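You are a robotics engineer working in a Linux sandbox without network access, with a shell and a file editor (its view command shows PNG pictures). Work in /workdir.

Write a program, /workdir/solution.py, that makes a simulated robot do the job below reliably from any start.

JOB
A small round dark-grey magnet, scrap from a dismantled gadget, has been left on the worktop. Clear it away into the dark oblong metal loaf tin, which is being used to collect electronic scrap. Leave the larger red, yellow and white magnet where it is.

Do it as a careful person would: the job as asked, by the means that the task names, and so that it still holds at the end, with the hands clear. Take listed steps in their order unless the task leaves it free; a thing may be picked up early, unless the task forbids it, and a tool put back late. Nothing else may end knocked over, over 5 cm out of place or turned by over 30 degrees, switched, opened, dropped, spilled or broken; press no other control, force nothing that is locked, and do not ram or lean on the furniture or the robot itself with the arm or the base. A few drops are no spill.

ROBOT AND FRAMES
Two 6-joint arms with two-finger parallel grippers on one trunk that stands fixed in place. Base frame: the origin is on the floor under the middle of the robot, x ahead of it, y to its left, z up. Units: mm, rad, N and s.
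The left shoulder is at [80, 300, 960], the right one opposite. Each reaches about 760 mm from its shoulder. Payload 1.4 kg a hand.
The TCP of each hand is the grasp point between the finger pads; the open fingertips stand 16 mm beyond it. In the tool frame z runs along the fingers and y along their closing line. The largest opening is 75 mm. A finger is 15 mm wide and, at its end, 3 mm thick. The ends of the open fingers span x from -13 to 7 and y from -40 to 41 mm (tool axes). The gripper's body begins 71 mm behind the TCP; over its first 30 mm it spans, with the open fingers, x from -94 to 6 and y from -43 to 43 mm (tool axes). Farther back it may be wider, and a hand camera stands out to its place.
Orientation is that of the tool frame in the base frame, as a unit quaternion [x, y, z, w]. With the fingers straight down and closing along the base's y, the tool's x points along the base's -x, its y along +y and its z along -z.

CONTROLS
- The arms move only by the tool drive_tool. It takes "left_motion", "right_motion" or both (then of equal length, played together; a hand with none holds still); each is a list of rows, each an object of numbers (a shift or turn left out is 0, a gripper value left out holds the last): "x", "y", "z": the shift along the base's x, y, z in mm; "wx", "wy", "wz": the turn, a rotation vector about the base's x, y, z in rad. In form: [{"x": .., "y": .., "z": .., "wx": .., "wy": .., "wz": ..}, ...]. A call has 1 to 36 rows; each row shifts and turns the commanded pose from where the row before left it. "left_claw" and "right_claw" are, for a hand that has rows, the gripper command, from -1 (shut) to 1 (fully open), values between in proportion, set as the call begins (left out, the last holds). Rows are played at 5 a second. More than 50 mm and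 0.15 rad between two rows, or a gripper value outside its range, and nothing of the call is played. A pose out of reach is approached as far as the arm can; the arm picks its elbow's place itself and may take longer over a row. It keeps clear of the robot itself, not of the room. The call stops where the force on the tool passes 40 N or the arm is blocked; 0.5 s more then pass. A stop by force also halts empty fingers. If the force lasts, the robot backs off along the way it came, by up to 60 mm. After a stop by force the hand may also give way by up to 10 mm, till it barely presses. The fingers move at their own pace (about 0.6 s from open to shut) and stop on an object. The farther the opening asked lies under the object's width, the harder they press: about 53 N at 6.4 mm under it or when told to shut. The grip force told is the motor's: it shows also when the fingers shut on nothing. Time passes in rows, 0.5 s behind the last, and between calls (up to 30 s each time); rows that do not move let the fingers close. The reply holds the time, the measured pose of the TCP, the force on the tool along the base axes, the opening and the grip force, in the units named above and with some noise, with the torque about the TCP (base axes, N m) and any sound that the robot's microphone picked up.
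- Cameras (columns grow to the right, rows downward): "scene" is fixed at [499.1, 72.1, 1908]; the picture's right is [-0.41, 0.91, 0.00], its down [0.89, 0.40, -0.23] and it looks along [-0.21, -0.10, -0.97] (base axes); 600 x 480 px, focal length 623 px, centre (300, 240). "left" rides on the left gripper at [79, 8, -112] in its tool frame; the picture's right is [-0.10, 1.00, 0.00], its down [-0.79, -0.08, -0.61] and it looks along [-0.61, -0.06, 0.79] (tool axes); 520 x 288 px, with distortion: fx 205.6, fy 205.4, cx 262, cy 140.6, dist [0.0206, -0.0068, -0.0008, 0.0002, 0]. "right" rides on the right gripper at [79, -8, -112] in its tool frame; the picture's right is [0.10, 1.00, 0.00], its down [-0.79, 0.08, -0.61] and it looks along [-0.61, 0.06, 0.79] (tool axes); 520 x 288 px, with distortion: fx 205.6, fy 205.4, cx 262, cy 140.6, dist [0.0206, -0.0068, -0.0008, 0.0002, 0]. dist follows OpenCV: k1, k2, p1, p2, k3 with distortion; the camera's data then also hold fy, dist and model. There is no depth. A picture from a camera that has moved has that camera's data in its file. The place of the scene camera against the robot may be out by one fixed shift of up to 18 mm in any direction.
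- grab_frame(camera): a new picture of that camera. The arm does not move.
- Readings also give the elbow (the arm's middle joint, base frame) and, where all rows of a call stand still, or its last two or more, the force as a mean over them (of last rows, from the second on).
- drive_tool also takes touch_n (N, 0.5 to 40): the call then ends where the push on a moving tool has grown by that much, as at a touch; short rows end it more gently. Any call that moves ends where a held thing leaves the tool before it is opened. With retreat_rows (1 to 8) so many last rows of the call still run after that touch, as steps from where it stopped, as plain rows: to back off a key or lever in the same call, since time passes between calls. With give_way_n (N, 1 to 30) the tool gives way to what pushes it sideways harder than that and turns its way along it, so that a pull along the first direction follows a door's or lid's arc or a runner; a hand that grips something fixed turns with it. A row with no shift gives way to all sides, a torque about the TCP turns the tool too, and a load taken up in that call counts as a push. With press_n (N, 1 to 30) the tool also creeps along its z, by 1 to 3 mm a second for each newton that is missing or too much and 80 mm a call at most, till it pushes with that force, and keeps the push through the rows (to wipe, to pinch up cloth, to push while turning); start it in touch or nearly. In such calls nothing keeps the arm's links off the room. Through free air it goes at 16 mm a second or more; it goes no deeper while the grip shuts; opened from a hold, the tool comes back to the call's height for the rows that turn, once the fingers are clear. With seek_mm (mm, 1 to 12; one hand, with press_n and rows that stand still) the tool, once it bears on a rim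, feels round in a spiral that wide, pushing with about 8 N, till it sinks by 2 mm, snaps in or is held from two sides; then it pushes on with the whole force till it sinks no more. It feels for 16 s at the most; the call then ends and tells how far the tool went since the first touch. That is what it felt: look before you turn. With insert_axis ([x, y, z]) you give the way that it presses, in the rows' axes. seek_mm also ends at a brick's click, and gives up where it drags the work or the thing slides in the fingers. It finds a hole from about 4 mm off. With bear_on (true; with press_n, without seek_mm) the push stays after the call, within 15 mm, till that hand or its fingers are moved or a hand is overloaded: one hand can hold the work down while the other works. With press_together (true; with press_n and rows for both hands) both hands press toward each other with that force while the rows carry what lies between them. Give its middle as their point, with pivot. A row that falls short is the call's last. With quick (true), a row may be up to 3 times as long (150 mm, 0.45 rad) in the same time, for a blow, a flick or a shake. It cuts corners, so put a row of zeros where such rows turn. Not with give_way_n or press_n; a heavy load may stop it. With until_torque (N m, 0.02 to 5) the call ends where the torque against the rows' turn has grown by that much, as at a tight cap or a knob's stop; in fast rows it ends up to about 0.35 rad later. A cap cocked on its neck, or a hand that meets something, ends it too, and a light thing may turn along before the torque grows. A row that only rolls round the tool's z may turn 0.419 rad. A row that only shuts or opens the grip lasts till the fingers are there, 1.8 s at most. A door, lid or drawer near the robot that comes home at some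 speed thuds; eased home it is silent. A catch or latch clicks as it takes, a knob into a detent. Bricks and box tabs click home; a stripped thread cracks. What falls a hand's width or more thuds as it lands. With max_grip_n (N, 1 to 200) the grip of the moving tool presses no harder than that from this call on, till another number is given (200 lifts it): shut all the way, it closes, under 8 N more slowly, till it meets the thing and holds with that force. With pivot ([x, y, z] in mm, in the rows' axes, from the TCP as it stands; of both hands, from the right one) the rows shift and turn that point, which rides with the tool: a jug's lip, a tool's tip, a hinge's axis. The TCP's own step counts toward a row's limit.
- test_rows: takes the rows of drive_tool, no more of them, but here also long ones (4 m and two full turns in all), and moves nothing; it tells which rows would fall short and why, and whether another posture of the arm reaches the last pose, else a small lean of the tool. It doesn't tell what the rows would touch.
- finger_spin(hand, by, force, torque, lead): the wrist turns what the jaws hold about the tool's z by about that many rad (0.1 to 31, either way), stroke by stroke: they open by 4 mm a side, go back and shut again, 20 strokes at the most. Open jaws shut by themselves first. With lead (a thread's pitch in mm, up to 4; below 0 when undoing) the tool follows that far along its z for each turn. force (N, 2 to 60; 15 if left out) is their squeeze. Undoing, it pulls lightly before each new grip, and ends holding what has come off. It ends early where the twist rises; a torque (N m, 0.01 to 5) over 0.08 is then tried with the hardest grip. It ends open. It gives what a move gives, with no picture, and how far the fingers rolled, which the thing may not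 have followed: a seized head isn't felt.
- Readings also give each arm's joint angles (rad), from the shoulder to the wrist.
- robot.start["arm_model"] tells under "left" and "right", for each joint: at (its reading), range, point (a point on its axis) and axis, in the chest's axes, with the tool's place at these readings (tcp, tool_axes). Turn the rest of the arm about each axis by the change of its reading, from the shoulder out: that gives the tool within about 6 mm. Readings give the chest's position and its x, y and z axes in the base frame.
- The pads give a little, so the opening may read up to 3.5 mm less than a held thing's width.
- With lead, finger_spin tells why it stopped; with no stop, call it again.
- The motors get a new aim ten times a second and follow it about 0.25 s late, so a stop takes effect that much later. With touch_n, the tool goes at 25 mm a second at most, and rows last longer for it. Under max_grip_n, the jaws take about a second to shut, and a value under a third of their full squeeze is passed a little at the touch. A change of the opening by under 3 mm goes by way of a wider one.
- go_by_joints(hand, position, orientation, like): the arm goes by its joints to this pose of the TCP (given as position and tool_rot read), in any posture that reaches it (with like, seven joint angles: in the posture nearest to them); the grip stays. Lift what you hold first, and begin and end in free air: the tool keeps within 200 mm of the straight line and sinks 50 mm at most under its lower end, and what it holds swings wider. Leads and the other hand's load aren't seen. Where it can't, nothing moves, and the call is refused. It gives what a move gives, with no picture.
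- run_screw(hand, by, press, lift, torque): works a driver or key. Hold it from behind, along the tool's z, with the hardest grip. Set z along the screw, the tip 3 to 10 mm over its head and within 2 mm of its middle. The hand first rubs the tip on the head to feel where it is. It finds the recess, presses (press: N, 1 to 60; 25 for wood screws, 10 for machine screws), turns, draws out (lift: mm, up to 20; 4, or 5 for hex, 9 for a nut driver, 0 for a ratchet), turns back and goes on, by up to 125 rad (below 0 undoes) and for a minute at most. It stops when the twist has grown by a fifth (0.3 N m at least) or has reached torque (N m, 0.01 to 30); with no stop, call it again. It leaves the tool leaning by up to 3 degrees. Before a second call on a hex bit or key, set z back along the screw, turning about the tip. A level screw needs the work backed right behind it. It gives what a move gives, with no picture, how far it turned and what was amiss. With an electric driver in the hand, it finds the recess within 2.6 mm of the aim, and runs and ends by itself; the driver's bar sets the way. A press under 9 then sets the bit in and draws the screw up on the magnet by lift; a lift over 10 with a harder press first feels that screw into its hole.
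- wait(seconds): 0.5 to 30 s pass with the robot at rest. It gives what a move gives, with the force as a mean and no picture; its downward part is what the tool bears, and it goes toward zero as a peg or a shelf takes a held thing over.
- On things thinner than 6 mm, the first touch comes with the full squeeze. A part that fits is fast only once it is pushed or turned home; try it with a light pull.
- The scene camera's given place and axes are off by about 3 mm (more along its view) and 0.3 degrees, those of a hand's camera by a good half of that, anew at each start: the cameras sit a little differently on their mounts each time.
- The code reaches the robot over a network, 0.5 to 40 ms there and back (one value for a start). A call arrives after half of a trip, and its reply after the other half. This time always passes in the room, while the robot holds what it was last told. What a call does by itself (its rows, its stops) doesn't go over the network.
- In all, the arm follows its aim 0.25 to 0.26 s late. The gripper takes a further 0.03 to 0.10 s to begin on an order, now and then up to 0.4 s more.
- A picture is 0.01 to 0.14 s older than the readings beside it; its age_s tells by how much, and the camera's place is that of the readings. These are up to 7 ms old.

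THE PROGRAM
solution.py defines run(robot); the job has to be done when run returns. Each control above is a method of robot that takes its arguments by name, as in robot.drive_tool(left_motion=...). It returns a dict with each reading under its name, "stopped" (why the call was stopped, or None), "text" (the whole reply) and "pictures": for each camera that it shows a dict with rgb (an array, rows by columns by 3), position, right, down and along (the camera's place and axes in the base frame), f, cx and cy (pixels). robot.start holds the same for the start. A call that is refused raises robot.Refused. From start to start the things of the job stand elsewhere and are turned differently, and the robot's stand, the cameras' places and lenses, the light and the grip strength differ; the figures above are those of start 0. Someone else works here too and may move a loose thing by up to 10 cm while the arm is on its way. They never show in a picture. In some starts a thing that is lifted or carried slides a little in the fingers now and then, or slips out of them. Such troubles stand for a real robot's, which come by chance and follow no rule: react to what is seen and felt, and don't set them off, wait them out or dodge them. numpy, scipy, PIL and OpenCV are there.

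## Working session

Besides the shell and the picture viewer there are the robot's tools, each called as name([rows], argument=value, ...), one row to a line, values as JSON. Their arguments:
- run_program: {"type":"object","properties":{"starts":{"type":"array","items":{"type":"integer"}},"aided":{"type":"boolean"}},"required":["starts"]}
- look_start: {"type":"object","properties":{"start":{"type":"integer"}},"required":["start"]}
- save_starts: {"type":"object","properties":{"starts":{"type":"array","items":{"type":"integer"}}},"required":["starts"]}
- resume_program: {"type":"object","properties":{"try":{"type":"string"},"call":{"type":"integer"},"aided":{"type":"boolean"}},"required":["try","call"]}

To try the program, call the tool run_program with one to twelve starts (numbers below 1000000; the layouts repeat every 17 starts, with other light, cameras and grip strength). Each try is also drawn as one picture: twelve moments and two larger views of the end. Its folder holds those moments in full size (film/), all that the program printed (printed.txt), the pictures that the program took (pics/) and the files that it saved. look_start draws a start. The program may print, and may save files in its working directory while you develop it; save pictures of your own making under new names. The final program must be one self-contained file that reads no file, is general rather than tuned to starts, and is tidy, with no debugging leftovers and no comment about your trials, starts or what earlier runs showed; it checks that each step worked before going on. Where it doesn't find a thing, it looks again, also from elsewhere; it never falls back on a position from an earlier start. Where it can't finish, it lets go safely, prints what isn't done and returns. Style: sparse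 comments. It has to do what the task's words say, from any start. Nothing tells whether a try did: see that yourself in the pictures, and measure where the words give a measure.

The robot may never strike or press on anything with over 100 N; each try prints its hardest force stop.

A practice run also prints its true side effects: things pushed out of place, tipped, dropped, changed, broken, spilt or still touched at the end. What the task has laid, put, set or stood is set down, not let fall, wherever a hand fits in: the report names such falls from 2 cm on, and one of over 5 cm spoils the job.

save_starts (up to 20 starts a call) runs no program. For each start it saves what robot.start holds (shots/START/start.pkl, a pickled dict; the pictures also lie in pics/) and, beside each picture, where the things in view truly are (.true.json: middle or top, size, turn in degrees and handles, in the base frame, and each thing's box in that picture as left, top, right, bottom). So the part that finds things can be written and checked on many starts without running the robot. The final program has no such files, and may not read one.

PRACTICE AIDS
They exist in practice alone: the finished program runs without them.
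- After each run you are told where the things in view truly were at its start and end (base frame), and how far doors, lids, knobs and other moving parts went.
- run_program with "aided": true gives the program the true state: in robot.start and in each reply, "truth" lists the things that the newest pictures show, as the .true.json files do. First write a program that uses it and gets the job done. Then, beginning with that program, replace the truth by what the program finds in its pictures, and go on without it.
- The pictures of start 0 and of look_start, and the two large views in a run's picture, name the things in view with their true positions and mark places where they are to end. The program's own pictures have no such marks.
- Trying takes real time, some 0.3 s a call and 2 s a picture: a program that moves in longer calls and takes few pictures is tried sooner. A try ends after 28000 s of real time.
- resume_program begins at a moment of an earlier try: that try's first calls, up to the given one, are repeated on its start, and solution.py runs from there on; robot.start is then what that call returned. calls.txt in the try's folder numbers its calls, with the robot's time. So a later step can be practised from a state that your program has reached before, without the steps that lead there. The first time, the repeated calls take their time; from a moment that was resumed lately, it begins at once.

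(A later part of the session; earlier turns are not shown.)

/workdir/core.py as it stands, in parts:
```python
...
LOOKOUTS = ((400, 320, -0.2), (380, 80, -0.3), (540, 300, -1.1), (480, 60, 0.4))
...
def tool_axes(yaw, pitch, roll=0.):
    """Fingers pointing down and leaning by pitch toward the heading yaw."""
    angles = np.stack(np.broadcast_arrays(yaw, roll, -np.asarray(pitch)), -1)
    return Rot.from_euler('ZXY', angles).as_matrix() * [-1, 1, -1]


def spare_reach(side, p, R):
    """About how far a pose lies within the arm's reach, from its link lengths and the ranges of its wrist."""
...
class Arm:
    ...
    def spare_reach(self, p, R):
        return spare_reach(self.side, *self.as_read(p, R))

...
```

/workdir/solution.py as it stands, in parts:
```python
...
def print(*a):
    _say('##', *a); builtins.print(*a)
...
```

```bash
cd /workdir && cat src/z_dev.py rep.sh tlib.py tmc3.py; ls runs/012_start37 runs/012_start37/pics | head -80; head -c 5000 runs/012_start37/out.txt
```

```text
# ---- development wrapper
import pickle, builtins, traceback
np.set_printoptions(precision=1, suppress=True, linewidth=200)
_LOG = []
_out = open('out.txt', 'w')
def _say(*a):
    _out.write(' '.join(('%.2f' % x if isinstance(x, float) else str(x)) for x in a) + '\n'); _out.flush()
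def print(*a):
    _say('##', *a); builtins.print(*a)
_aim = Arm.aim
def _aim2(self, *a):
    self._t = _aim(self, *a); return self._t
Arm.aim = _aim2
_grip = Arm.grip
def _grip2(self, opening):
    h = self.holding
    if opening == 0 or h:
        miss = self._t - self.p
        _say('NOTE', 'rest' if h else 'miss', np.array([miss @ -level(self.R[:, 0]), miss @ self.R[:, 1], miss[2]]), 'pitch/roll', np.degrees(np.arcsin(-(self.tilt @ self.R)[2, :2])), 'w', self.width)
    _grip(self, opening)
Arm.grip = _grip2
_fit = Track.fit
def _fit2(self, *a):
    r = _fit(self, *a); self.share = r[2]; self.norm = np.linalg.norm(r[0]); return r
Track.fit = _fit2
class _Spy:
    def __init__(s, robot):
        s.r, s.start, s.Refused, s.last, s.n, s.t = robot, robot.start, robot.Refused, robot.start, 0, None
    def __getattr__(s, name):
        def call(**k):
            r = getattr(s.r, name)(**k); s.n += 1
            if name == 'grab_frame':
                _LOG.append(('pic', k['camera'], r, dict(s.pose)))
            else:
                side = 'left' if 'left_motion' in k else 'right'
                if name == 'wait': _say('  wait', r['left_gripper_width'], r['right_gripper_width']); return r
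                rows = k.get(side + '_motion', [])
                d = np.array([sum(x.get(c, 0) for x in rows) for c in 'xyz'])
                p = np.array(r[side + '_position']); p0 = np.array(s.pose[side + '_position'])
                s.pose.update({a: b for a, b in r.items() if a.startswith(('left_', 'right_'))})
                _say(' ', s.n, r['clock'], side[0], 'd', d, 'err', p - p0 - d, 'p', p, 'F', np.array(r[side + '_force']), 'w', r[side + '_gripper_width'], r['stopped'] or '',
                     *[l for l in r['text'].split('\n') if 'reach' in l or 'sound' in l or 'heard' in l])
                _LOG.append(('move', side, r, k))
            if 'truth' in r:
                t = [(o['name'][:4], o['centre'], o.get('yaw'), o.get('tilt')) for o in r['truth'] if o['name'] == 'loaf tin' or (o['name'] == 'fridge magnet' and o['size'][0] < 30)]
                for x in t:
                    if s.seen.get(x[0]) != x: _say('   TRUTH', x); s.seen[x[0]] = x
            return r
        return call
_update = Track.update
def _upd(self, view, *a, **k):
    self.share = 0.
    ok = _update(self, view, *a, **k)
    if ok or a[1:] != (GOOD_FIT,): _say('   fit', 'tin' if self.shape is TIN else 'mag' if self.shape is MAGNET else 'flip', ok, float(self.share), float(self.norm), self.pose[:3], np.degrees(self.pose[3:]), 'sd', np.sqrt(np.diag(self.cov)) * [1, 1, 1, 57, 57, 57, 57])
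    if _LOG and _LOG[-1][0] == 'pic' and (ok or a[1:] != (GOOD_FIT,)): _LOG[-1][3].setdefault('fits', []).append(('tin' if self.shape is TIN else 'mag', ok, self.pose.copy()))
    return ok
Track.update = _upd
_plan = plan
def plan(arm, survey, spots, *a, **k):
    w = _plan(arm, survey, spots, *a, **k)
    _say('   plan', arm.side, 'pick' if len(spots) == 1 else 'place' if len(spots) > 50 else 'drag', *(['None'] if w is None else ['clear', float(w.clear), 'score', float(w.score), 'blind', w.blind, w.spot, 'yaw/pitch/roll', np.degrees([np.arctan2(-w.R[1, 0], -w.R[0, 0]), *np.arcsin(-w.R[2, :2])]), 'lean', float(np.hypot(*w.up[:2]))]))
    return w
_changed = Survey.changed
def _chg(self, *a):
    c = _changed(self, *a)
    if c: _say('   changed', c)
    return c
Survey.changed = _chg
_round = round_thing_in
def round_thing_in(*a):
    c = _round(*a); _say('   round', '%.4f' % c); return c
_run = run
def run(robot):
    s = _Spy(robot); s.seen = {}; s.pose = {a: b for a, b in robot.start.items() if a.startswith(('left_', 'right_'))}
    try: _run(s)
    except Exception: _say(traceback.format_exc()); raise
    finally: pickle.dump(_LOG, open('log.pkl', 'wb'))
for d in $(ls -d runs/$1_* | sort -t t -k3 -n); do echo "== $d"; grep -E "NOTE|##|changed|False|round|wait|Error|sound|heard" $d/out.txt | cut -c1-${2:-130}; done
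import pickle,glob,json
import core
from core import *
np.set_printoptions(precision=1,suppress=True,linewidth=200)
def pics(d,cam=None):
    L=pickle.load(open(d+'/log.pkl','rb'));out=[]
    for n,(k,c,r,x) in enumerate(L):
        if k=='pic' and (cam is None or (c=='scene')==(cam=='scene')):
            arms=[Arm(SimpleNamespace(start=x),s) for s in SIGN]
            for a in arms: a.holding=9<a.width<25
            car=next((a for a in arms if a.side==c),None)
            out.append(SimpleNamespace(n=n+1,cam=c,pic=r['pictures'][c],arms=arms,car=car,fits=x.get('fits',[]),view=lambda p=r['pictures'][c],a=arms,c=car:View(p,a,c),
               parked=all(abs(a.p[1])>400 and a.p[2]>1030 for a in arms)))
    return out
def draw(P):
    v=P.view();im=P.pic['rgb'][...,::-1].copy();im[v.free<.5]=im[v.free<.5]*0.7
    for kind,ok,pose in P.fits:
        pts,n,_=outline(v,TIN if kind=='tin' else MAGNET,pose,4)
        for uv in v.pixels(pts,pose): cv2.circle(im,tuple(np.round(uv).astype(int).tolist()),1,(0,255,0) if ok else (0,0,255),-1)
    cv2.putText(im,str(P.n),(5,20),0,0.6,(255,255,255),2)
    return im
def sheet(ims,cols,name='m0.png'):
    ims=list(ims)
    while len(ims)%cols: ims.append(ims[0]*0)
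    cv2.imwrite(name,np.vstack([np.hstack(ims[i:i+cols]) for i in range(0,len(ims),cols)]))
from tmc import *
import time
R=pickle.load(open('mc.pkl','rb'))
def hard(i):
    job,cs=cases(i,16);out=[]
    f=lambda w:'%s %.0f p%.0f r%.0f'%(w.arm.side[0],w.clear,*np.degrees(np.arcsin(-w.R[2,:2])))
    t=time.time();w=plan_job(job.arms,job.survey);out.append(f'{i} BASE {f(w[0])} | {f(w[1])} t{time.time()-t:.1f}')
    for r,(w,s) in zip([r for r in R if r[0]==i],cs):
        if min(r[2:4])<2:
            t=time.time();ways=plan_job(job.arms,s)
            out.append(f'   {w} {s.tin[:2].round()} {s.magnet[:2].round()} '+(f'{f(ways[0])} | {f(ways[1])}' if ways else f'shift {plan_room(job.arms,s)}')+f' t{time.time()-t:.1f}')
    return out
if __name__=='__main__':
    print('\n'.join(sum(Pool(2).map(hard,range(17),1),[])))
runs/012_start37:
calls.txt
film
film.png
log.pkl
out.txt
pics
printed.txt
solution.py

runs/012_start37/pics:
000_left.json
000_left.png
000_right.json
000_right.png
000_scene.json
000_scene.png
009_scene.json
009_scene.png
013_scene.json
013_scene.png
014_right.json
014_right.png
016_scene.json
016_scene.png
017_right.json
017_right.png
019_scene.json
019_scene.png
024_scene.json
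024_scene.png
026_left.json
026_left.png
029_left.json
029_left.png
031_left.json
031_left.png
034_left.json
034_left.png
038_right.json
038_right.png
040_right.json
040_right.png
046_scene.json
046_scene.png
047_right.json
047_right.png
049_scene.json
049_scene.png
051_left.json
051_left.png
054_left.json
054_left.png
056_left.json
056_left.png
059_left.json
059_left.png
063_right.json
063_right.png
065_right.json
065_right.png
071_scene.json
071_scene.png
072_right.json
072_right.png
074_scene.json
074_scene.png
076_left.json
076_left.png
079_left.json
079_left.png
081_left.json
081_left.png
084_left.json
084_left.png
087_right.json
087_right.png
090_right.json
090_right.png
095_scene.json
  1 1.60 l d [ 0.  0. 28.] err [-2.1  1.5 -4.2] p [297.8 246.8 909.4] F [ 0.9 -0.4 -1.4] w 75.00 
  2 4.10 l d [  0.    0.  120.6] err [-0.5 -1.   3.6] p [ 297.3  245.8 1033.6] F [-3.6  0.6 -3.6] w 75.00 
  3 6.30 l d [-27.3 184.2  26.4] err [-1.2 -3.2 -1.2] p [ 268.8  426.8 1058.8] F [ 0.2 -1.8 -4.2] w 75.00 
  4 7.80 r d [ 0.  0. 28.] err [-2.5 -0.4 -4.5] p [ 299.3 -245.9  908.1] F [-0.1 -0.7 -1.4] w 74.90 
  5 10.40 r d [  0.    0.  121.9] err [1.8 0.8 4.4] p [ 301.1 -245.1 1034.4] F [-2.5 -0.8 -2.8] w 74.90 
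  6 12.50 r d [ -31.1 -184.9   25.6] err [-1.4  0.3 -3.4] p [ 268.6 -429.7 1056.6] F [ 0.3  0.4 -1.2] w 74.90 
   fit tin True 0.81 1.22 [489.4 129.  910. ] [72.4 -0.   0.  -0. ] sd [0.3 0.4 0.  0.2 0.  0.  0. ]
   fit mag True 1.00 0.20 [532.8 -48.  910. ] [ 0.  0.  0. -0.] sd [0.4 0.4 0.  2.8 0.  0.  0. ]
   plan left pick clear 2.31 score -22.25 blind 3 [532.8 -48.  910. ] yaw/pitch/roll [-62.8  32.4 -10. ] lean 0.60
   plan right pick clear 24.77 score 18.41 blind 0 [532.8 -48.  910. ] yaw/pitch/roll [78.1 39.   0. ] lean 0.45
   plan left place clear 17.91 score 17.74 blind 0 [512.9 163.5 914. ] yaw/pitch/roll [-21.7  27.   -0. ] lean 0.30
   plan right place clear 12.98 score 7.31 blind 0 [497.5  94.9 914. ] yaw/pitch/roll [-11.5  38.5  -8. ] lean 0.60
  8 19.70 r d [0. 0. 0.] err [ 0.8 -0.3  1.3] p [ 269.4 -430.  1057.9] F [ 0.1  0.9 -1.2] w 44.50 
  9 23.20 r d [203.5 281.7 -22.9] err [ 2.  -1.3  4.8] p [ 474.9 -149.6 1039.8] F [ 0.4 -0.8 -0.4] w 44.50 
   fit mag True 1.00 0.80 [532.6 -47.3 915.3] [ 0.  -1.4  1.2 -0.1] sd [7.4 6.6 6.1 0.  2.5 2.7 3. ]
  12 25.40 r d [ 19.6  76.5 -16.3] err [-2.1  0.   1.7] p [ 492.4  -73.1 1025.2] F [-2.7 -1.4 -0.9] w 44.50 
   changed 16.00
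   fit mag True 1.00 0.78 [530.1 -43.7 918.5] [0.  0.  1.3 0.9] sd [4.2 2.6 2.3 0.  1.4 2.4 1.3]
  15 27.00 r d [ 14.4  11.2 -35.5] err [ 3.2 -4.8 10.1] p [510.  -66.7 999.8] F [ 0.1 -1.   1.1] w 44.50 
   changed 10764.00
## Setback: something on the worktop has been moved.
  17 28.50 r d [-12.1  -6.3  30.2] err [ -0.4   2.2 -24.9] p [ 497.5  -70.8 1005.1] F [ 1.1 -0.5 -1.6] w 44.50 
  18 29.70 r d [-9.9 -5.2 24.9] err [0.  2.  2.4] p [ 487.6  -74.  1032.4] F [ 1.   0.  -1.3] w 44.50 
  19 33.20 r d [-217.6 -356.    27.6] err [-0.2  2.7  8. ] p [ 269.8 -427.3 1068. ] F [ 0.9  1.2 -1.4] w 44.50 
   fit tin True 0.81 0.40 [461.8  72.4 910. ] [78.9 -0.  -0.   0. ] sd [0.2 0.4 0.  0.2 0.  0.  0. ]
   fit mag False 0.77 0.21 [532. -48. 910.] [0. 0. 0. 0.] sd [4.  4.  0.  2.9 0.  0.  0. ]
   round 0.0003
  21 37.20 l d [ 131.2 -106.8   11.2] err [1.  1.5 2.7] p [ 401.5  322.3 1074.2] F [-6.3 -1.2 -5.6] w 75.00 
   fit tin True 0.86 0.87 [457.5  67.  908.9] [78.9 -1.1  1.8 -0.9] sd [2.7 1.6 2.9 0.  0.4 0.4 0.5]
   round 0.0037
  23 40.60 l d [ -21.5 -242.3   -4.2] err [ 1.3  0.3 -1.7] p [ 381.3   80.3 1068.3] F [-3.3  2.7 -3.2] w 75.00 
   fit tin True 0.93 1.16 [455.   64.4 912.6] [78.9  1.   2.4 -0.7] sd [0.7 2.  0.6 0.  0.5 0.3 0.5]
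   round 0.0140
  25 43.70 l d [158.7 219.7   1.7] err [-53.6 -79.8   0.4] p [ 486.4  220.2 1070.4] F [-7.2  0.3 -5.6] w 75.00  left hand out of reach, approached as far as the arm can: row 7 (row 7: joint 4 at its end (1 is at the shoulder); short by 18.0 mm and 0.052 rad)
   fit tin True 0.82 1.10 [454.1  66.  910.6] [78.9 -0.7  2.4 -0.9] sd [1.  0.8 1.7 0.  0.5 0.7 0.2]
   round 0.0040
  27 46.60 l d [  -6.4 -160.2   -0.4] err [ 4.  71.8 -0.1] p [ 484.   131.8 1069.9] F [ 4.8 -0.1  3. ] w 75.00  left hand out of reach, approached as far as the arm can: row 7 (row 7: joint 4 at its end (1 is at the shoulder); short by 8.0 mm and 0.052 rad)
   fit tin True 1.00 0.85 [459.2  63.8 912.4] [78.9  0.4  1.3 -0.5] sd [2.8 1.  1.3 0.  0.5 0.8 0.5]
   round 0.0085
  29 51.10 l d [-214.   298.2   -9.9] err [-4.5  4.1 -5.7] p [ 265.5  434.1 1054.3] F [2.2 1.2 1.3] w 75.00 
  30 53.00 r d [130.2 107.3   2. ] err [-2.8 -0.7  0.1] p [ 397.2 -321.1 1070.8] F [-6.  -0.3 -4.5] w 44.50 
   fit tin True 0.93 1.00 [460.   72.5 907.4] [78.9 -0.8  3.2  0. ] sd [3.8 2.8 2.5 0.  0.4 0.7 0.7]
   round 0.0047
  32 56.50 r d [-17.2 241.1  -0.8] err [ 0.7 -0.3  0.1] p [ 380.7  -80.3 1070.1] F [-3.6 -3.3 -3.8] w 44.50 
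   fit tin True 0.80 1.26 [455.8  77.5 910.2] [78.9 -3.   2.3  0.3] sd [1.4 0.8 2.2 0.  0.3 0.6 0.3]
   fit mag True 1.00 0.23 [531.7 -49.4 910.4] [-0.  -0.   0.1 -0. ] sd [3.8 1.9 2.7 5.6 0.6 0.5 0. ]
  34 60.60 r d [-110.7 -349.7  -10.1] err [-0.4  0.5 -0.8] p [ 269.6 -429.5 1059.2] F [-1.6  1.5 -1.5] w 44.50 
   plan left pick None
   plan right pick clear 3.00 score -22.24 blind 3 [531.7 -49.4 910. ] yaw/pitch/roll [-36.4  23.6 -10. ] lean 0.60
   plan left place clear 19.84 score 18.56 blind 0 [481.3 109.3 914. ] yaw/pitch/roll [-9.5 30.  -0. ] lean 0.15
   plan right place clear 17.95 score 15.20 blind 0 [471.8  29.7 914. ] yaw/pitch/roll [-7.2 33.  -0. ] lean 0.60
  35 66.50 r d [0. 0. 0.] err [ 0.1 -0.1  0.2] p [ 269.7 -429.6 1059.4] F [-0.6  1.4 -1.5] w 44.50 
  36 70.00 r d [173.7 373.5 -15.9] err
```

```bash
cd /workdir && cat > t37.py <<'E'
import cv2,numpy as np
d='runs/012_start37/pics/'
a=[cv2.resize(cv2.imread(d+n+'_scene.png')[130:400,120:420],None,fx=1.7,fy=1.7) for n in ('013','016','019')]
b=[cv2.resize(cv2.imread(d+n+'_right.png'),(510,283)) for n in ('014','017')]
b.append(b[0]*0)
cv2.imwrite('m0.png',np.vstack([np.hstack(a),np.hstack(b)]))
E
python3 t37.py; cat runs/012_start37/printed.txt | tail -20; head -24 runs/012_start37/calls.txt | cut -c1-160
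```

```text
Setback: something on the worktop has been moved.
Setback: the magnet is not where it was.
Setback: the magnet is not where it was.
Setback: the magnet is not where it was.
Setback: the magnet is not where it was.
Setback: the magnet is not where it was.
Setback: the magnet is not where it was.
Setback: the magnet is not where it was.
Setback: the magnet is not where it was.
Setback: the magnet is not where it was.
Setback: the magnet is not where it was.
Setback: the magnet is not where it was.
Not done: the small magnet has not been seen in the tin.
1 1.6 s drive_tool
2 4.1 s drive_tool
3 6.3 s drive_tool
4 7.8 s drive_tool
5 10.4 s drive_tool
6 12.5 s drive_tool
7 12.5 s grab_frame
8 19.7 s drive_tool
9 23.2 s drive_tool
10 23.2 s grab_frame
11 23.4 s grab_frame
12 25.4 s drive_tool
13 25.4 s grab_frame
14 25.6 s grab_frame
15 27.0 s drive_tool
16 27.0 s grab_frame
17 28.5 s drive_tool
18 29.7 s drive_tool
19 33.2 s drive_tool
20 33.2 s grab_frame
21 37.2 s drive_tool
22 37.2 s grab_frame
23 40.6 s drive_tool
24 40.6 s grab_frame
```

View /workdir/m0.png

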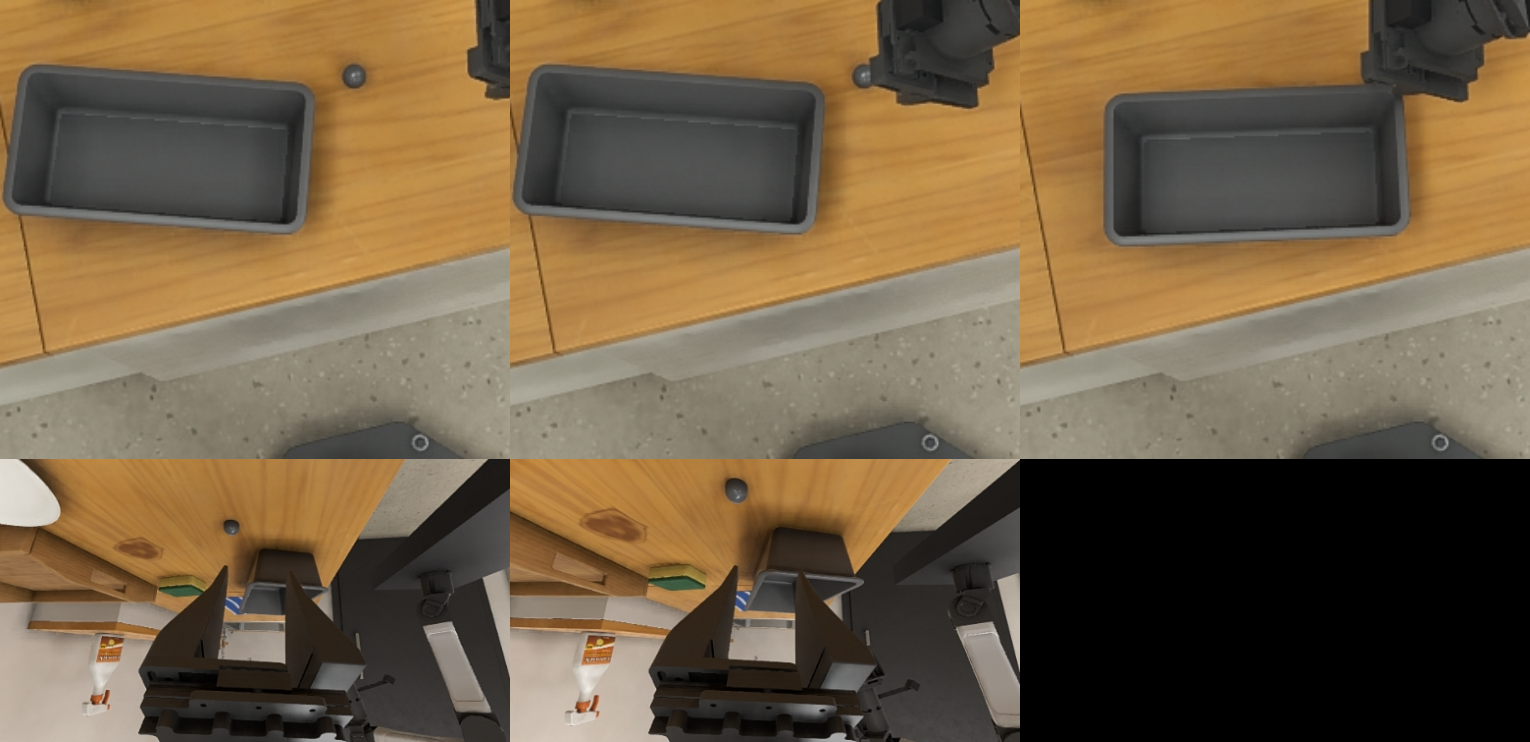

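```bash
cd /workdir && python3 - <<'E'
import pickle
L=pickle.load(open('runs/012_start37/log.pkl','rb'))
for n in (14,16,17):
    print(n+1,L[n][0],L[n][3])
rows=L[14][3]['right_motion']
open('solution.py','w').write('''
def show(r):
    print(r['clock'], r['right_position'], r['right_force'], [(o['name'][:4], o['centre'], o.get('yaw'), o.get('tilt')) for o in r.get('truth', []) if o['name']=='loaf tin'])
def run(robot):
    show(robot.grab_frame(camera='scene'))
    show(robot.drive_tool(right_motion=%r))
    show(robot.grab_frame(camera='scene'))
    robot.grab_frame(camera='right')
    show(robot.drive_tool(right_motion=[{'z':20.}]*4+[{'z':0.}]))
    show(robot.grab_frame(camera='scene'))
''' % rows)
E
ls runs | tail -3
```

```text
15 move {'right_motion': [{'x': 4.79183903061094, 'y': 3.7418635402049745, 'z': -11.844317102861888, 'wx': -0.01078133175373129, 'wy': -0.002991786510424224, 'wz': -0.008673381760377198}, {'x': 4.79183903061094, 'y': 3.7418635402049745, 'z': -11.844317102861888, 'wx': -0.01078133175373129, 'wy': -0.002991786510424224, 'wz': -0.008673381760377198}, {'x': 4.79183903061094, 'y': 3.7418635402049745, 'z': -11.844317102861888, 'wx': -0.01078133175373129, 'wy': -0.002991786510424224, 'wz': -0.008673381760377198}, {'z': 0.0}]}
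17 move {'right_motion': [{'x': -4.018482845418191, 'y': -2.0910991418581233, 'z': 10.066666666666682, 'wx': 0.0, 'wy': 0.0, 'wz': 0.0}, {'x': -4.018482845418191, 'y': -2.0910991418581233, 'z': 10.066666666666682, 'wx': 0.0, 'wy': 0.0, 'wz': 0.0}, {'x': -4.018482845418191, 'y': -2.0910991418581233, 'z': 10.066666666666682, 'wx': 0.0, 'wy': 0.0, 'wz': 0.0}, {'z': 0.0}]}
18 move {'right_motion': [{'x': -4.969878618422825, 'y': -2.586177249947042, 'z': 12.449999999999989, 'wx': 0.0, 'wy': 0.0, 'wz': 0.0}, {'x': -4.969878618422825, 'y': -2.586177249947042, 'z': 12.449999999999989, 'wx': 0.0, 'wy': 0.0, 'wz': 0.0}, {'z': 0.0}]}
012_start47
012_start49
012_start50
```

resume_program(try="012_start37", call=14, aided=true)

```text
start 37: the program crashed; ended at 26 s after 1 calls; force stops 0; side effects: none; picture: runs/013_start37/film.png
truly, at the start (base frame, mm): fridge magnet middle [529.0, -52.0, 916.0], turned -175.0 degrees; loaf tin middle [485.0, 127.0, 945.0], turned -108.0 degrees; fridge magnet middle [550.0, -280.0, 916.0], turned -180.0 degrees; dish cloth middle [549.0, 459.0, 911.0]; sponge middle [710.0, 160.0, 926.0]; coaster middle [710.0, -370.0, 913.0], turned -180.0 degrees
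truly, at the end (base frame, mm): fridge magnet middle [529.0, -52.0, 916.0], turned -175.0 degrees; loaf tin middle [485.0, 127.0, 945.0], turned -108.0 degrees; dish cloth middle [549.0, 459.0, 911.0]; side plate middle [770.0, -200.0, 920.0], turned -180.0 degrees; sponge middle [710.0, 160.0, 926.0]; coaster middle [710.0, -370.0, 913.0], turned -180.0 degrees
Traceback (most recent call last):
  File "solution.py", line 5, in run
    show(robot.grab_frame(camera='scene'))
    ~~~~^^^^^^^^^^^^^^^^^^^^^^^^^^^^^^^^^^
  File "solution.py", line 3, in show
    print(r['clock'], r['right_position'], r['right_force'], [(o['name'][:4], o['centre'], o.get('yaw'), o.get('tilt')) for o in r.get('truth', []) if o['name']=='loaf tin'])
          ~^^^^^^^^^
KeyError: 'clock'
```

```bash
cd /workdir && sed -i "s/r\['clock'\], r\['right_position'\], r\['right_force'\]/r.get('clock'), r.get('right_position'), r.get('right_force')/" solution.py && head -4 solution.py | cut -c1-150
```

```text
def show(r):
    print(r.get('clock'), r.get('right_position'), r.get('right_force'), [(o['name'][:4], o['centre'], o.get('yaw'), o.get('tilt')) for o in r.get('tr
def run(robot):
```

resume_program(try="012_start37", call=14, aided=true)

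```text
start 37: the program ran to its end; ended at 28 s after 6 calls; force stops 0; side effects: loaf tin was pushed out of place; picture: runs/014_start37/film.png
truly, at the start (base frame, mm): fridge magnet middle [529.0, -52.0, 916.0], turned -175.0 degrees; loaf tin middle [485.0, 127.0, 945.0], turned -108.0 degrees; fridge magnet middle [550.0, -280.0, 916.0], turned -180.0 degrees; dish cloth middle [549.0, 459.0, 911.0]; sponge middle [710.0, 160.0, 926.0]; coaster middle [710.0, -370.0, 913.0], turned -180.0 degrees
truly, at the end (base frame, mm): fridge magnet middle [529.0, -52.0, 916.0], turned -175.0 degrees; loaf tin middle [461.0, 68.0, 945.0], turned -103.0 degrees; fridge magnet middle [550.0, -280.0, 916.0], turned -180.0 degrees; side plate middle [770.0, -200.0, 920.0], turned -180.0 degrees; sponge middle [710.0, 160.0, 926.0]; dish cloth middle [549.0, 459.0, 911.0]; coaster middle [710.0, -370.0, 913.0], turned -180.0 degrees
None None None [('loaf', [485.0, 127.0, 945.0], -108.0, 0)]
27.0 [509.1, -66.4, 1001.7] [0.6, -1.3, 2.3] [('loaf', [461.0, 68.0, 945.0], -103.0, 0)]
None None None [('loaf', [461.0, 68.0, 945.0], -103.0, 0)]
28.4 [528.3, -57.2, 1070.8] [-5.4, -1.3, -2.7] [('loaf', [461.0, 68.0, 945.0], -103.0, 0)]
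None None None [('loaf', [461.0, 68.0, 945.0], -103.0, 0)]
```

```bash
cd /workdir && cat > solution.py <<'E'
def show(r):
    print(r.get('clock'), r.get('right_position'), r.get('right_force'), [(o['centre'], o.get('yaw'), o.get('tilt')) for o in r.get('truth', []) if o['name']=='loaf tin'])
def run(robot):
    show(robot.grab_frame(camera='scene'))
    for k in range(12):
        show(robot.drive_tool(right_motion=[{'x':1.5,'y':1.2,'z':-4.}]))
    robot.grab_frame(camera='right')
    show(robot.grab_frame(camera='scene'))
E
```

```text
(no output)
```

resume_program(try="012_start37", call=14, aided=true)

```text
start 37: the program ran to its end; ended at 34 s after 15 calls; force stops 0; side effects: loaf tin is still touched; picture: runs/015_start37/film.png
truly, at the start (base frame, mm): fridge magnet middle [529.0, -52.0, 916.0], turned -175.0 degrees; loaf tin middle [485.0, 127.0, 945.0], turned -108.0 degrees; fridge magnet middle [550.0, -280.0, 916.0], turned -180.0 degrees; dish cloth middle [549.0, 459.0, 911.0]; sponge middle [710.0, 160.0, 926.0]; coaster middle [710.0, -370.0, 913.0], turned -180.0 degrees
truly, at the end (base frame, mm): fridge magnet middle [529.0, -52.0, 916.0], turned -175.0 degrees; loaf tin middle [469.0, 67.0, 945.0], turned -108.0 degrees; fridge magnet middle [550.0, -280.0, 916.0], turned -180.0 degrees; side plate middle [770.0, -200.0, 920.0], turned -180.0 degrees; sponge middle [710.0, 160.0, 926.0]; dish cloth middle [549.0, 459.0, 911.0]; coaster middle [710.0, -370.0, 913.0], turned -180.0 degrees
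None None None [([485.0, 127.0, 945.0], -108.0, 0)]
26.4 [494.1, -71.6, 1023.3] [3.4, 0.3, 2.5] [([485.0, 127.0, 945.0], -108.0, 0)]
27.1 [496.0, -70.7, 1021.8] [4.1, -0.4, 3.0] [([473.0, 79.0, 945.0], -108.0, 0)]
27.8 [497.1, -69.6, 1016.9] [-0.1, -1.0, 2.0] [([469.0, 66.0, 945.0], -108.0, 0)]
28.5 [498.7, -68.6, 1013.5] [-5.1, -2.9, 0.0] [([469.0, 66.0, 945.0], -108.0, 0)]
29.2 [500.1, -67.6, 1010.4] [-1.0, 0.2, 1.7] [([469.0, 66.0, 945.0], -108.0, 0)]
30.0 [501.1, -66.2, 1004.2] [-4.5, -1.8, 0.1] [([469.0, 66.0, 945.0], -108.0, 0)]
30.7 [502.1, -65.7, 1002.8] [0.1, -1.4, 4.4] [([469.0, 66.0, 945.0], -108.0, 0)]
31.4 [502.3, -65.3, 1002.6] [-3.7, -1.9, 1.9] [([469.0, 66.0, 945.0], -108.0, 0)]
32.1 [503.2, -64.8, 1002.5] [3.4, 0.4, 6.6] [([469.0, 66.0, 945.0], -108.0, 0)]
32.9 [504.2, -63.8, 1002.2] [3.7, -0.6, 8.5] [([469.0, 66.0, 945.0], -108.0, 0)]
33.6 [505.6, -62.9, 1001.9] [0.5, -2.7, 8.7] [([469.0, 66.0, 945.0], -108.0, 0)]
34.3 [506.9, -61.5, 1002.0] [3.5, -1.9, 9.4] [([469.0, 67.0, 945.0], -108.0, 0)]
None None None [([469.0, 67.0, 945.0], -108.0, 0)]
```

```bash
cd /workdir && grep -vE "fit mag|^  [0-9]+ " runs/012_start35/out.txt | cut -c1-150 | head -90
```

```text
   fit tin True 0.86 0.71 [473.7 150.  910. ] [68.6  0.  -0.   0. ] sd [0.4 0.7 0.  0.2 0.  0.  0. ]
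   plan left pick None
   plan right pick clear 22.64 score 21.83 blind 0 [ 579.7 -151.3  910. ] yaw/pitch/roll [16. 27. -0.] lean 0.60
   plan left place clear 19.93 score 19.34 blind 0 [499.5 182.8 914. ] yaw/pitch/roll [-19.9  30.   -0. ] lean 0.15
   plan right place clear 9.03 score 7.32 blind 0 [455.5 103.4 914. ] yaw/pitch/roll [67.4 33.  -0. ] lean 0.60
NOTE miss [ 1.2  1.4 -3.3] pitch/roll [27.9  1. ] w 43.80
  wait 74.90 0.00
## Setback: the magnet slipped out of the fingers.
   fit tin True 0.77 0.26 [506.9  99.5 910. ] [70. -0. -0.  0.] sd [0.3 0.5 0.  0.2 0.  0.  0. ]
   round 0.0031
   fit tin True 0.90 1.43 [514.7  98.8 907.9] [70.   1.1 -0.3 -4.3] sd [4.3 1.8 2.9 0.  0.5 0.5 0.7]
   round 0.0000
   fit tin True 0.92 1.63 [508.2  97.7 910.1] [70.   1.8  0.4 -5.3] sd [0.8 2.6 1.2 0.  0.5 0.4 0.6]
   round 0.0116
   fit tin True 0.91 1.48 [505.5 100.3 910.3] [70.   0.7 -0.9 -5. ] sd [1.2 0.7 1.8 0.  0.5 0.3 0.4]
   round 0.0046
   fit tin True 0.92 1.53 [508.7  99.7 911.2] [70.   1.9  0.3 -4.8] sd [0.8 1.4 0.4 0.  0.4 0.3 0.3]
   round 0.0054
   fit tin True 0.96 1.56 [513.  103.7 909.9] [70.  -4.1  2.1  1.9] sd [3.8 3.1 3.1 0.  0.5 0.8 0.6]
   round 0.0023
   fit tin True 0.68 1.94 [500.4 108.2 907. ] [70.  -4.1  3.4  2.5] sd [3.4 2.  4.1 0.  0.8 1.3 0.5]
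   plan left pick None
   plan right pick None
   plan left pick clear 2.54 score -4.89 blind 0 [436.4 -15.1 910. ] yaw/pitch/roll [30.1 45.  -0. ] lean 0.60
   plan right pick clear 21.89 score 19.42 blind 0 [436.4 -15.1 910. ] yaw/pitch/roll [67.1 36.  -0. ] lean 0.30
   plan left place clear 20.38 score 19.79 blind 0 [528.5 153.6 914. ] yaw/pitch/roll [-20.9  30.   -0. ] lean 0.15
   plan right place clear 12.47 score 6.50 blind 0 [513.6  95.1 914. ] yaw/pitch/roll [-12.6  38.5  -8. ] lean 0.60
   plan left drag None
   plan left drag clear 18.00 score 17.27 blind 0 [547.3 210.4 958. ] yaw/pitch/roll [-20.  30.   0.] lean 0.00
   plan left drag None
   plan left drag clear 18.00 score 17.27 blind 0 [547.3 210.4 958. ] yaw/pitch/roll [-20.  30.   0.] lean 0.00
   plan right drag clear 18.00 score 16.01 blind 0 [431.9  63.  958. ] yaw/pitch/roll [70. 33. -0.] lean 0.45
   plan right drag clear 18.00 score 11.93 blind 0 [485.3 -18.2 958. ] yaw/pitch/roll [-20.  48.  -0.] lean 0.30
   fit tin True 0.87 1.51 [508.9  98.7 909.2] [70.   1.8 -0.2 -4.8] sd [1.  0.4 1.  0.  0.3 0.2 0.3]
   fit tin True 0.96 0.76 [508.9  98.3 909.1] [70.   2.1  0.4 -4.8] sd [0.8 0.3 1.3 0.  0.3 0.4 0.2]
   fit tin False 0.80 1.42 [508.9  98.3 909.1] [70.   2.1  0.4 -4.8] sd [1.3 1.  1.6 0.  0.4 0.5 0.4]
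   fit tin False 0.81 0.60 [508.9  98.3 909.1] [70.   2.1  0.4 -4.8] sd [4.2 4.1 4.3 0.  1.2 1.2 1.2]
   fit tin True 0.80 1.42 [508.9  98.4 910.8] [70.   1.8 -0.1 -4.9] sd [0.7 0.3 0.7 0.  0.2 0.2 0.2]
   fit tin True 0.86 0.34 [509.2  98.5 910.8] [70.   1.8 -0.1 -4.8] sd [0.5 0.3 0.5 0.  0.1 0.1 0.2]
NOTE miss [-0.3  0.4  1. ] pitch/roll [29.1  0.4] w 44.10
   fit tin True 0.73 0.62 [504.4 119.5 910. ] [70.  0.  0. -0.] sd [0.3 0.5 0.  0.2 0.  0.  0. ]
   plan left pick None
   plan right pick clear 9.89 score 6.99 blind 0 [443.7 -13.5 910. ] yaw/pitch/roll [66.7 39.  -0. ] lean 0.30
   plan left place clear 19.46 score 18.87 blind 0 [515.7 115.3 914. ] yaw/pitch/roll [-22.1  30.    0. ] lean 0.15
   plan right place clear 13.72 score 7.97 blind 0 [511.1  85.1 914. ] yaw/pitch/roll [-12.4  35.6  -8. ] lean 0.60
   fit flip False 0.49 2.61 [439.3 -12.9 917.5] [ 0.  -5.4 -1.   1.7] sd [1.4 1.7 1.2 0.  1.3 1.5 1.5]
NOTE miss [ 0.7 -1.6 -0.5] pitch/roll [38.2  0.4] w 44.10
   fit tin False 0.83 1.08 [499.8 118.4 916.4] [70.  -6.3 -0.4  1.6] sd [13.  13.   9.   0.   3.4  3.4  3.4]
   fit tin False 0.83 1.01 [499.8 118.4 916.4] [70.  -6.3 -0.4  1.6] sd [13.6 13.6  9.8  0.   3.6  3.6  3.6]
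   fit tin True 0.83 1.08 [506.8 126.6 911.5] [70.  -5.8 -1.7  1.5] sd [1.2 0.8 1.3 0.  0.3 0.4 0.4]
   fit tin False 0.80 2.51 [506.8 126.6 911.5] [70.  -5.8 -1.7  1.5] sd [1.8 1.5 1.8 0.  0.6 0.6 0.6]
   fit tin False 0.79 0.87 [506.8 126.6 911.5] [70.  -5.8 -1.7  1.5] sd [4.4 4.3 4.4 0.  1.3 1.3 1.3]
   fit tin True 0.80 2.51 [509.  124.6 912.9] [70.  -5.8 -1.9  1.8] sd [0.6 0.5 0.7 0.  0.2 0.3 0.2]
   plan right place clear 12.67 score 5.62 blind 0 [511.1  85.1 914. ] yaw/pitch/roll [-13.1  38.5  -8. ] lean 0.60
   fit tin False 0.77 0.98 [509.  124.6 912.9] [70.  -5.8 -1.9  1.8] sd [1.5 1.5 1.6 0.  0.6 0.6 0.6]
   fit tin False 0.59 1.30 [509.  124.6 912.9] [70.  -5.8 -1.9  1.8] sd [4.3 4.3 4.3 0.  1.3 1.3 1.3]
   fit tin True 0.77 0.98 [509.2 123.4 912.3] [70.  -5.7 -1.6  1.8] sd [0.7 0.5 0.6 0.  0.2 0.2 0.3]
   fit tin False 0.73 0.65 [509.2 123.4 912.3] [70.  -5.7 -1.6  1.8] sd [1.3 1.2 1.2 0.  0.4 0.5 0.5]
   fit tin False 0.68 0.90 [509.2 123.4 912.3] [70.  -5.7 -1.6  1.8] sd [4.2 4.2 4.2 0.  1.2 1.2 1.2]
   fit tin True 0.73 0.65 [508.7 123.7 912.3] [70.  -5.9 -1.7  1.9] sd [0.6 0.4 0.3 0.  0.1 0.2 0.3]
NOTE rest [-1.3 -0.8 -2.9] pitch/roll [39.1 -8.4] w 19.40
   fit tin True 0.80 0.54 [503.9 119.  910. ] [69.8  0.  -0.   0. ] sd [0.3 0.6 0.  0.2 0.  0.  0. ]
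   round 0.0382
## Done: the small magnet lies in the tin.
```

```bash
cd /workdir && cat tmc.py; cat build.sh ed.py; cat src/t_drag.py
```

```text
import os
os.environ['OMP_NUM_THREADS']='1';os.environ['OPENBLAS_NUM_THREADS']='1'
from tlib import *
import sys,copy
from multiprocessing import Pool
cv2.setNumThreads(1)
def base(i):
    s=pickle.load(open(f'shots/{i}/start.pkl','rb'));job=Job(SimpleNamespace(start=s));v=View(s['pictures']['scene'],job.arms)
    tin=find_tin(v);mag=find_magnet(v,tin);job.survey=Survey(v,pose_at(tin,tin[3]),pose_at(mag));return job
def cases(i,n):
    job=base(i);sv=job.survey;rng=np.random.default_rng(i);out=[]
    while len(out)<n:
        s=copy.copy(sv);a=rng.uniform(0,2*np.pi) if rng.random()<.5 else rng.choice([-1,1])*np.pi/2+rng.uniform(-.3,.3)
        d=np.r_[rng.uniform(50,100)*np.array([np.cos(a),np.sin(a)]),np.zeros(5)];what='tin' if rng.random()<.6 else 'magnet'
        setattr(s,what,getattr(s,what)+d)
        foot=placed(ring(106,46,8,0),s.tin)
        if beyond_rim(s.magnet[:2],s.tin)<15 or s.at(s.bare,s.magnet[None])[0]<20 or s.at(s.inset,s.magnet[None])[0]<20 or foot[:,0].min()<s.front-10 or s.at(s.bare,foot).min()<10: continue
        out.append((what,s))
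    return job,out
def one(i):
    job,cs=cases(i,int(sys.argv[1]));res=[]
    for what,s in cs:
        job.survey=s
        pk=[plan_pick(a,s,s.magnet) for a in job.arms];pl=[plan_place(a,s) for a in job.arms]
        res.append((i,what,max([p.clear for p in pk if p],default=-99),max([p.clear for p in pl if p],default=-99),s.tin[:2],s.magnet[:2]))
    return res
if __name__=='__main__':
    R=sum(Pool(os.cpu_count()).map(one,range(17),1),[])
    pickle.dump(R,open('mc.pkl','wb'))
    for w in ('tin','magnet'):
        a=np.array([r[2:4] for r in R if r[1]==w]);print(w,len(a),'pick<2',(a[:,0]<2).mean().round(2),'none',(a[:,0]==-99).mean().round(2),'place<2',(a[:,1]<2).mean().round(2))
    for r in R:
        if min(r[2:4])<2: print(r[0],r[1],round(r[2]),round(r[3]),r[4].round(),r[5].round(),end=' | ')
cd /workdir; cat src/[a-g]_*.py > core.py
if [ "$1" = final ]; then cp core.py solution.py; elif [ -n "$1" ]; then cat core.py src/t_$1.py src/z_dev.py > solution.py; else cat core.py src/z_dev.py > solution.py; fi
python3 -c "import core"
def edit(name, *pairs):
    p='/workdir/src/'+name; s=open(p).read()
    for a,b in pairs:
        assert s.count(a)==1,(name,a,s.count(a))
        s=s.replace(a,b)
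    open(p,'w').write(s)

_adv = Job.advance
def _advance(self):
    if not hasattr(self, 'k'):
        self.k = int(self.survey.tin[0] // 20)
        shift = np.array([(0, 60, 0), (0, 95, 0), (-30, 0, 0), (-42, 42, 0)][self.k % 4], float)
        if self.survey.tin[0] < 420: shift = np.array([42., 42, 0])
        print('shift', shift)
        return self.drag_tin(shift)
    _adv(self)
Job.advance = _advance
def plan_pick(arm, survey, foot, near=None):
    return plan(arm, survey, foot[None, :3], PICK_OPENING, near, (-10, 10), 0, watch=True)
```

```bash
cd /workdir && cat tlook.py | head -40; python3 - <<'E'
from core import *
for x,y,yaw in LOOKOUTS+((500,300,-1.1),(480,300,-1.0),(470,280,-1.1),(460,60,0.4),(450,80,0.4),(440,60,0.3)):
    print(x,y,yaw,[round(float(spare_reach('left',np.array([x,y,z]),tool_axes(yaw,p)))) for z in (1070.,1050.) for p in (0.4,0.5,0.6)])
E
grep -h "out of reach" runs/00[89]*/out.txt runs/01[012]*/out.txt | grep -E " 10[67][0-9]\.[0-9]\] F" | cut -c1-110 | awk '{$1="";$2="";print}' | sort | awk 'NR%6==0' | head -20
```

```text
from tlib import *
import sys
from multiprocessing import Pool
def one(d):
    A=pics(d);S=[p for p in A if p.cam=='scene'];H=[p for p in A if p.cam!='scene'];out=[d];ims=[]
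    for phase,sc,hs in (('before',S[0],H[:8]),('after',S[-1],H[-8:])):
        v=sc.view();tin=find_tin(v);mag=find_magnet(v,tin)
        l1=l2=l3=''
        for p in hs:
            v=p.view();t=find_tin(v)
            l1+=' %13s'%('-' if t is None else str(np.r_[(t-tin)[:2],(np.degrees(t[3]-tin[3])+90)%180-90].round().astype(int)).replace('  ',' '))
            T=Track(TIN,tin,HAND_SIGMA);ok=T.update(v);p.fits=[('tin',ok,T.pose)]
            v.align(T.pose,tin)
            m=find_magnet(v,tin)
            l2+=' %13s'%('-' if m is None else str((m[:2]-(0 if mag is None else mag[:2])).round().astype(int)))
            l3+=' %13s'%(('' if ok else 'x')+'%.3f'%round_thing_in(v,tin))
            if phase=='after':ims.append(cv2.resize(draw(p),None,fx=.75,fy=.75))
        out+=[phase[0]+' tin'+l1,'  mag'+l2,'  rnd'+l3]
    return '\n'.join(out),ims
R=Pool(4).map(one,sorted(glob.glob('runs/%s_*'%sys.argv[1])))
for t,_ in R: print(t)
sheet(R[0][1]+R[1][1],4)
400 320 -0.2 [22, 33, 44, 29, 40, 51]
380 80 -0.3 [17, 30, 43, 25, 38, 50]
540 300 -1.1 [-48, -38, -29, -35, -26, -17]
480 60 0.4 [-43, -30, -17, -31, -18, -9]
500 300 -1.1 [-29, -27, -15, -27, -10, 0]
480 300 -1.0 [-18, -5, 5, -3, 6, 14]
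470 280 -1.1 [-15, -5, 3, -3, 5, 12]
460 60 0.4 [-31, -19, -15, -19, -16, 5]
450 80 0.4 [-23, -20, 3, -21, 2, 15]
440 60 0.3 [-22, -14, 7, -19, 5, 18]
  l d [ -1.2 -160.8 0.5] err [ 1.7 79.3 -4.5] p [ 481.7 139.3 1065.5] F [ 6.7 -1.7 3.5] w 74.80
  l d [ -2.2 -159.7 0. ] err [-1.8 73. -1.1] p [ 478.2 133. 1068.9] F [-3. 1. -1.7] w 74.90
  l d [ -3.8 -151.4 -2.5] err [-0.2 69.1 0.4] p [ 479.8 129.1 1070.4] F [-4.8 2.5 -4.1] w 75.
  l d [ -5.7 -157.7 -1.2] err [ 0.2 73.5 -4.3] p [ 480.2 133.5 1065.7] F [ 3.7 -0.3 2.9] w 74.9
  l d [ 0.6 -154.5 -2. ] err [-1.1 69.8 -1.4] p [ 478.9 129.8 1068.6] F [-5.5 2.3 -4.3] w 74.90
  l d [155.8 222. -2.4] err [-53.2 -74.8 -0.1] p [ 486.8 225.2 1069.9] F [-0.4 -0.5 0.4] w 75.10
  l d [157.5 218.3 -1.7] err [-54.3 -82.3 1.2] p [ 485.7 217.7 1071.2] F [-8.7 0.5 -7.6] w 74.9
  l d [158.1 220.3 -1. ] err [-58.9 -79.7 -1.3] p [ 481.1 220.3 1068.7] F [-6.6 0. -4.6] w 74.80
  l d [158.8 219.9 -1.4] err [-56.6 -87.1 2.3] p [ 483.4 212.9 1072.3] F [-1.8 -0.1 -1.6] w 75.
  l d [159.7 220.2 -2. ] err [-53. -80.9 0.1] p [ 487. 219.1 1070.1] F [-6.7 0.1 -6.2] w 75.
  l d [163.2 218.1 0.2] err [-56.2 -88.6 2.5] p [ 483.8 211.4 1072.5] F [-5.7 -0.1 -5.3] w 75.
  r d [ -1.7 157.8 1.5] err [ 0.7 -79.9 -1.4] p [ 480.7 -139.9 1068.6] F [ 1. -0.3 1.3] w 32.
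  r d [ -6.3 158.1 0.2] err [ 8.5 -68.3 2.6] p [ 488.5 -128.3 1072.6] F [-6. -3.1 -6.8] w 32.3
  r d [ 156.8 -220.5 -1.2] err [-59.8 80.6 1.1] p [ 480.2 -219.4 1071.1] F [-7.2 -0.5 -4.4] w 3
  r d [ 157.7 -221.2 -0.4] err [-59.8 77.5 -0.2] p [ 480.2 -222.5 1069.8] F [-9. -1.8 -7.3] w 74
  r d [ 159.3 -219.9 -1.3] err [-44.2 83. 2.7] p [ 495.8 -217. 1072.7] F [-12.5 0.1 -9.6] w
  r d [-11.5 157.6 -1.3] err [ 12.4 -61.1 3.7] p [ 492.4 -121.1 1073.7] F [-7. -4.3 -8. ] w 32.
```

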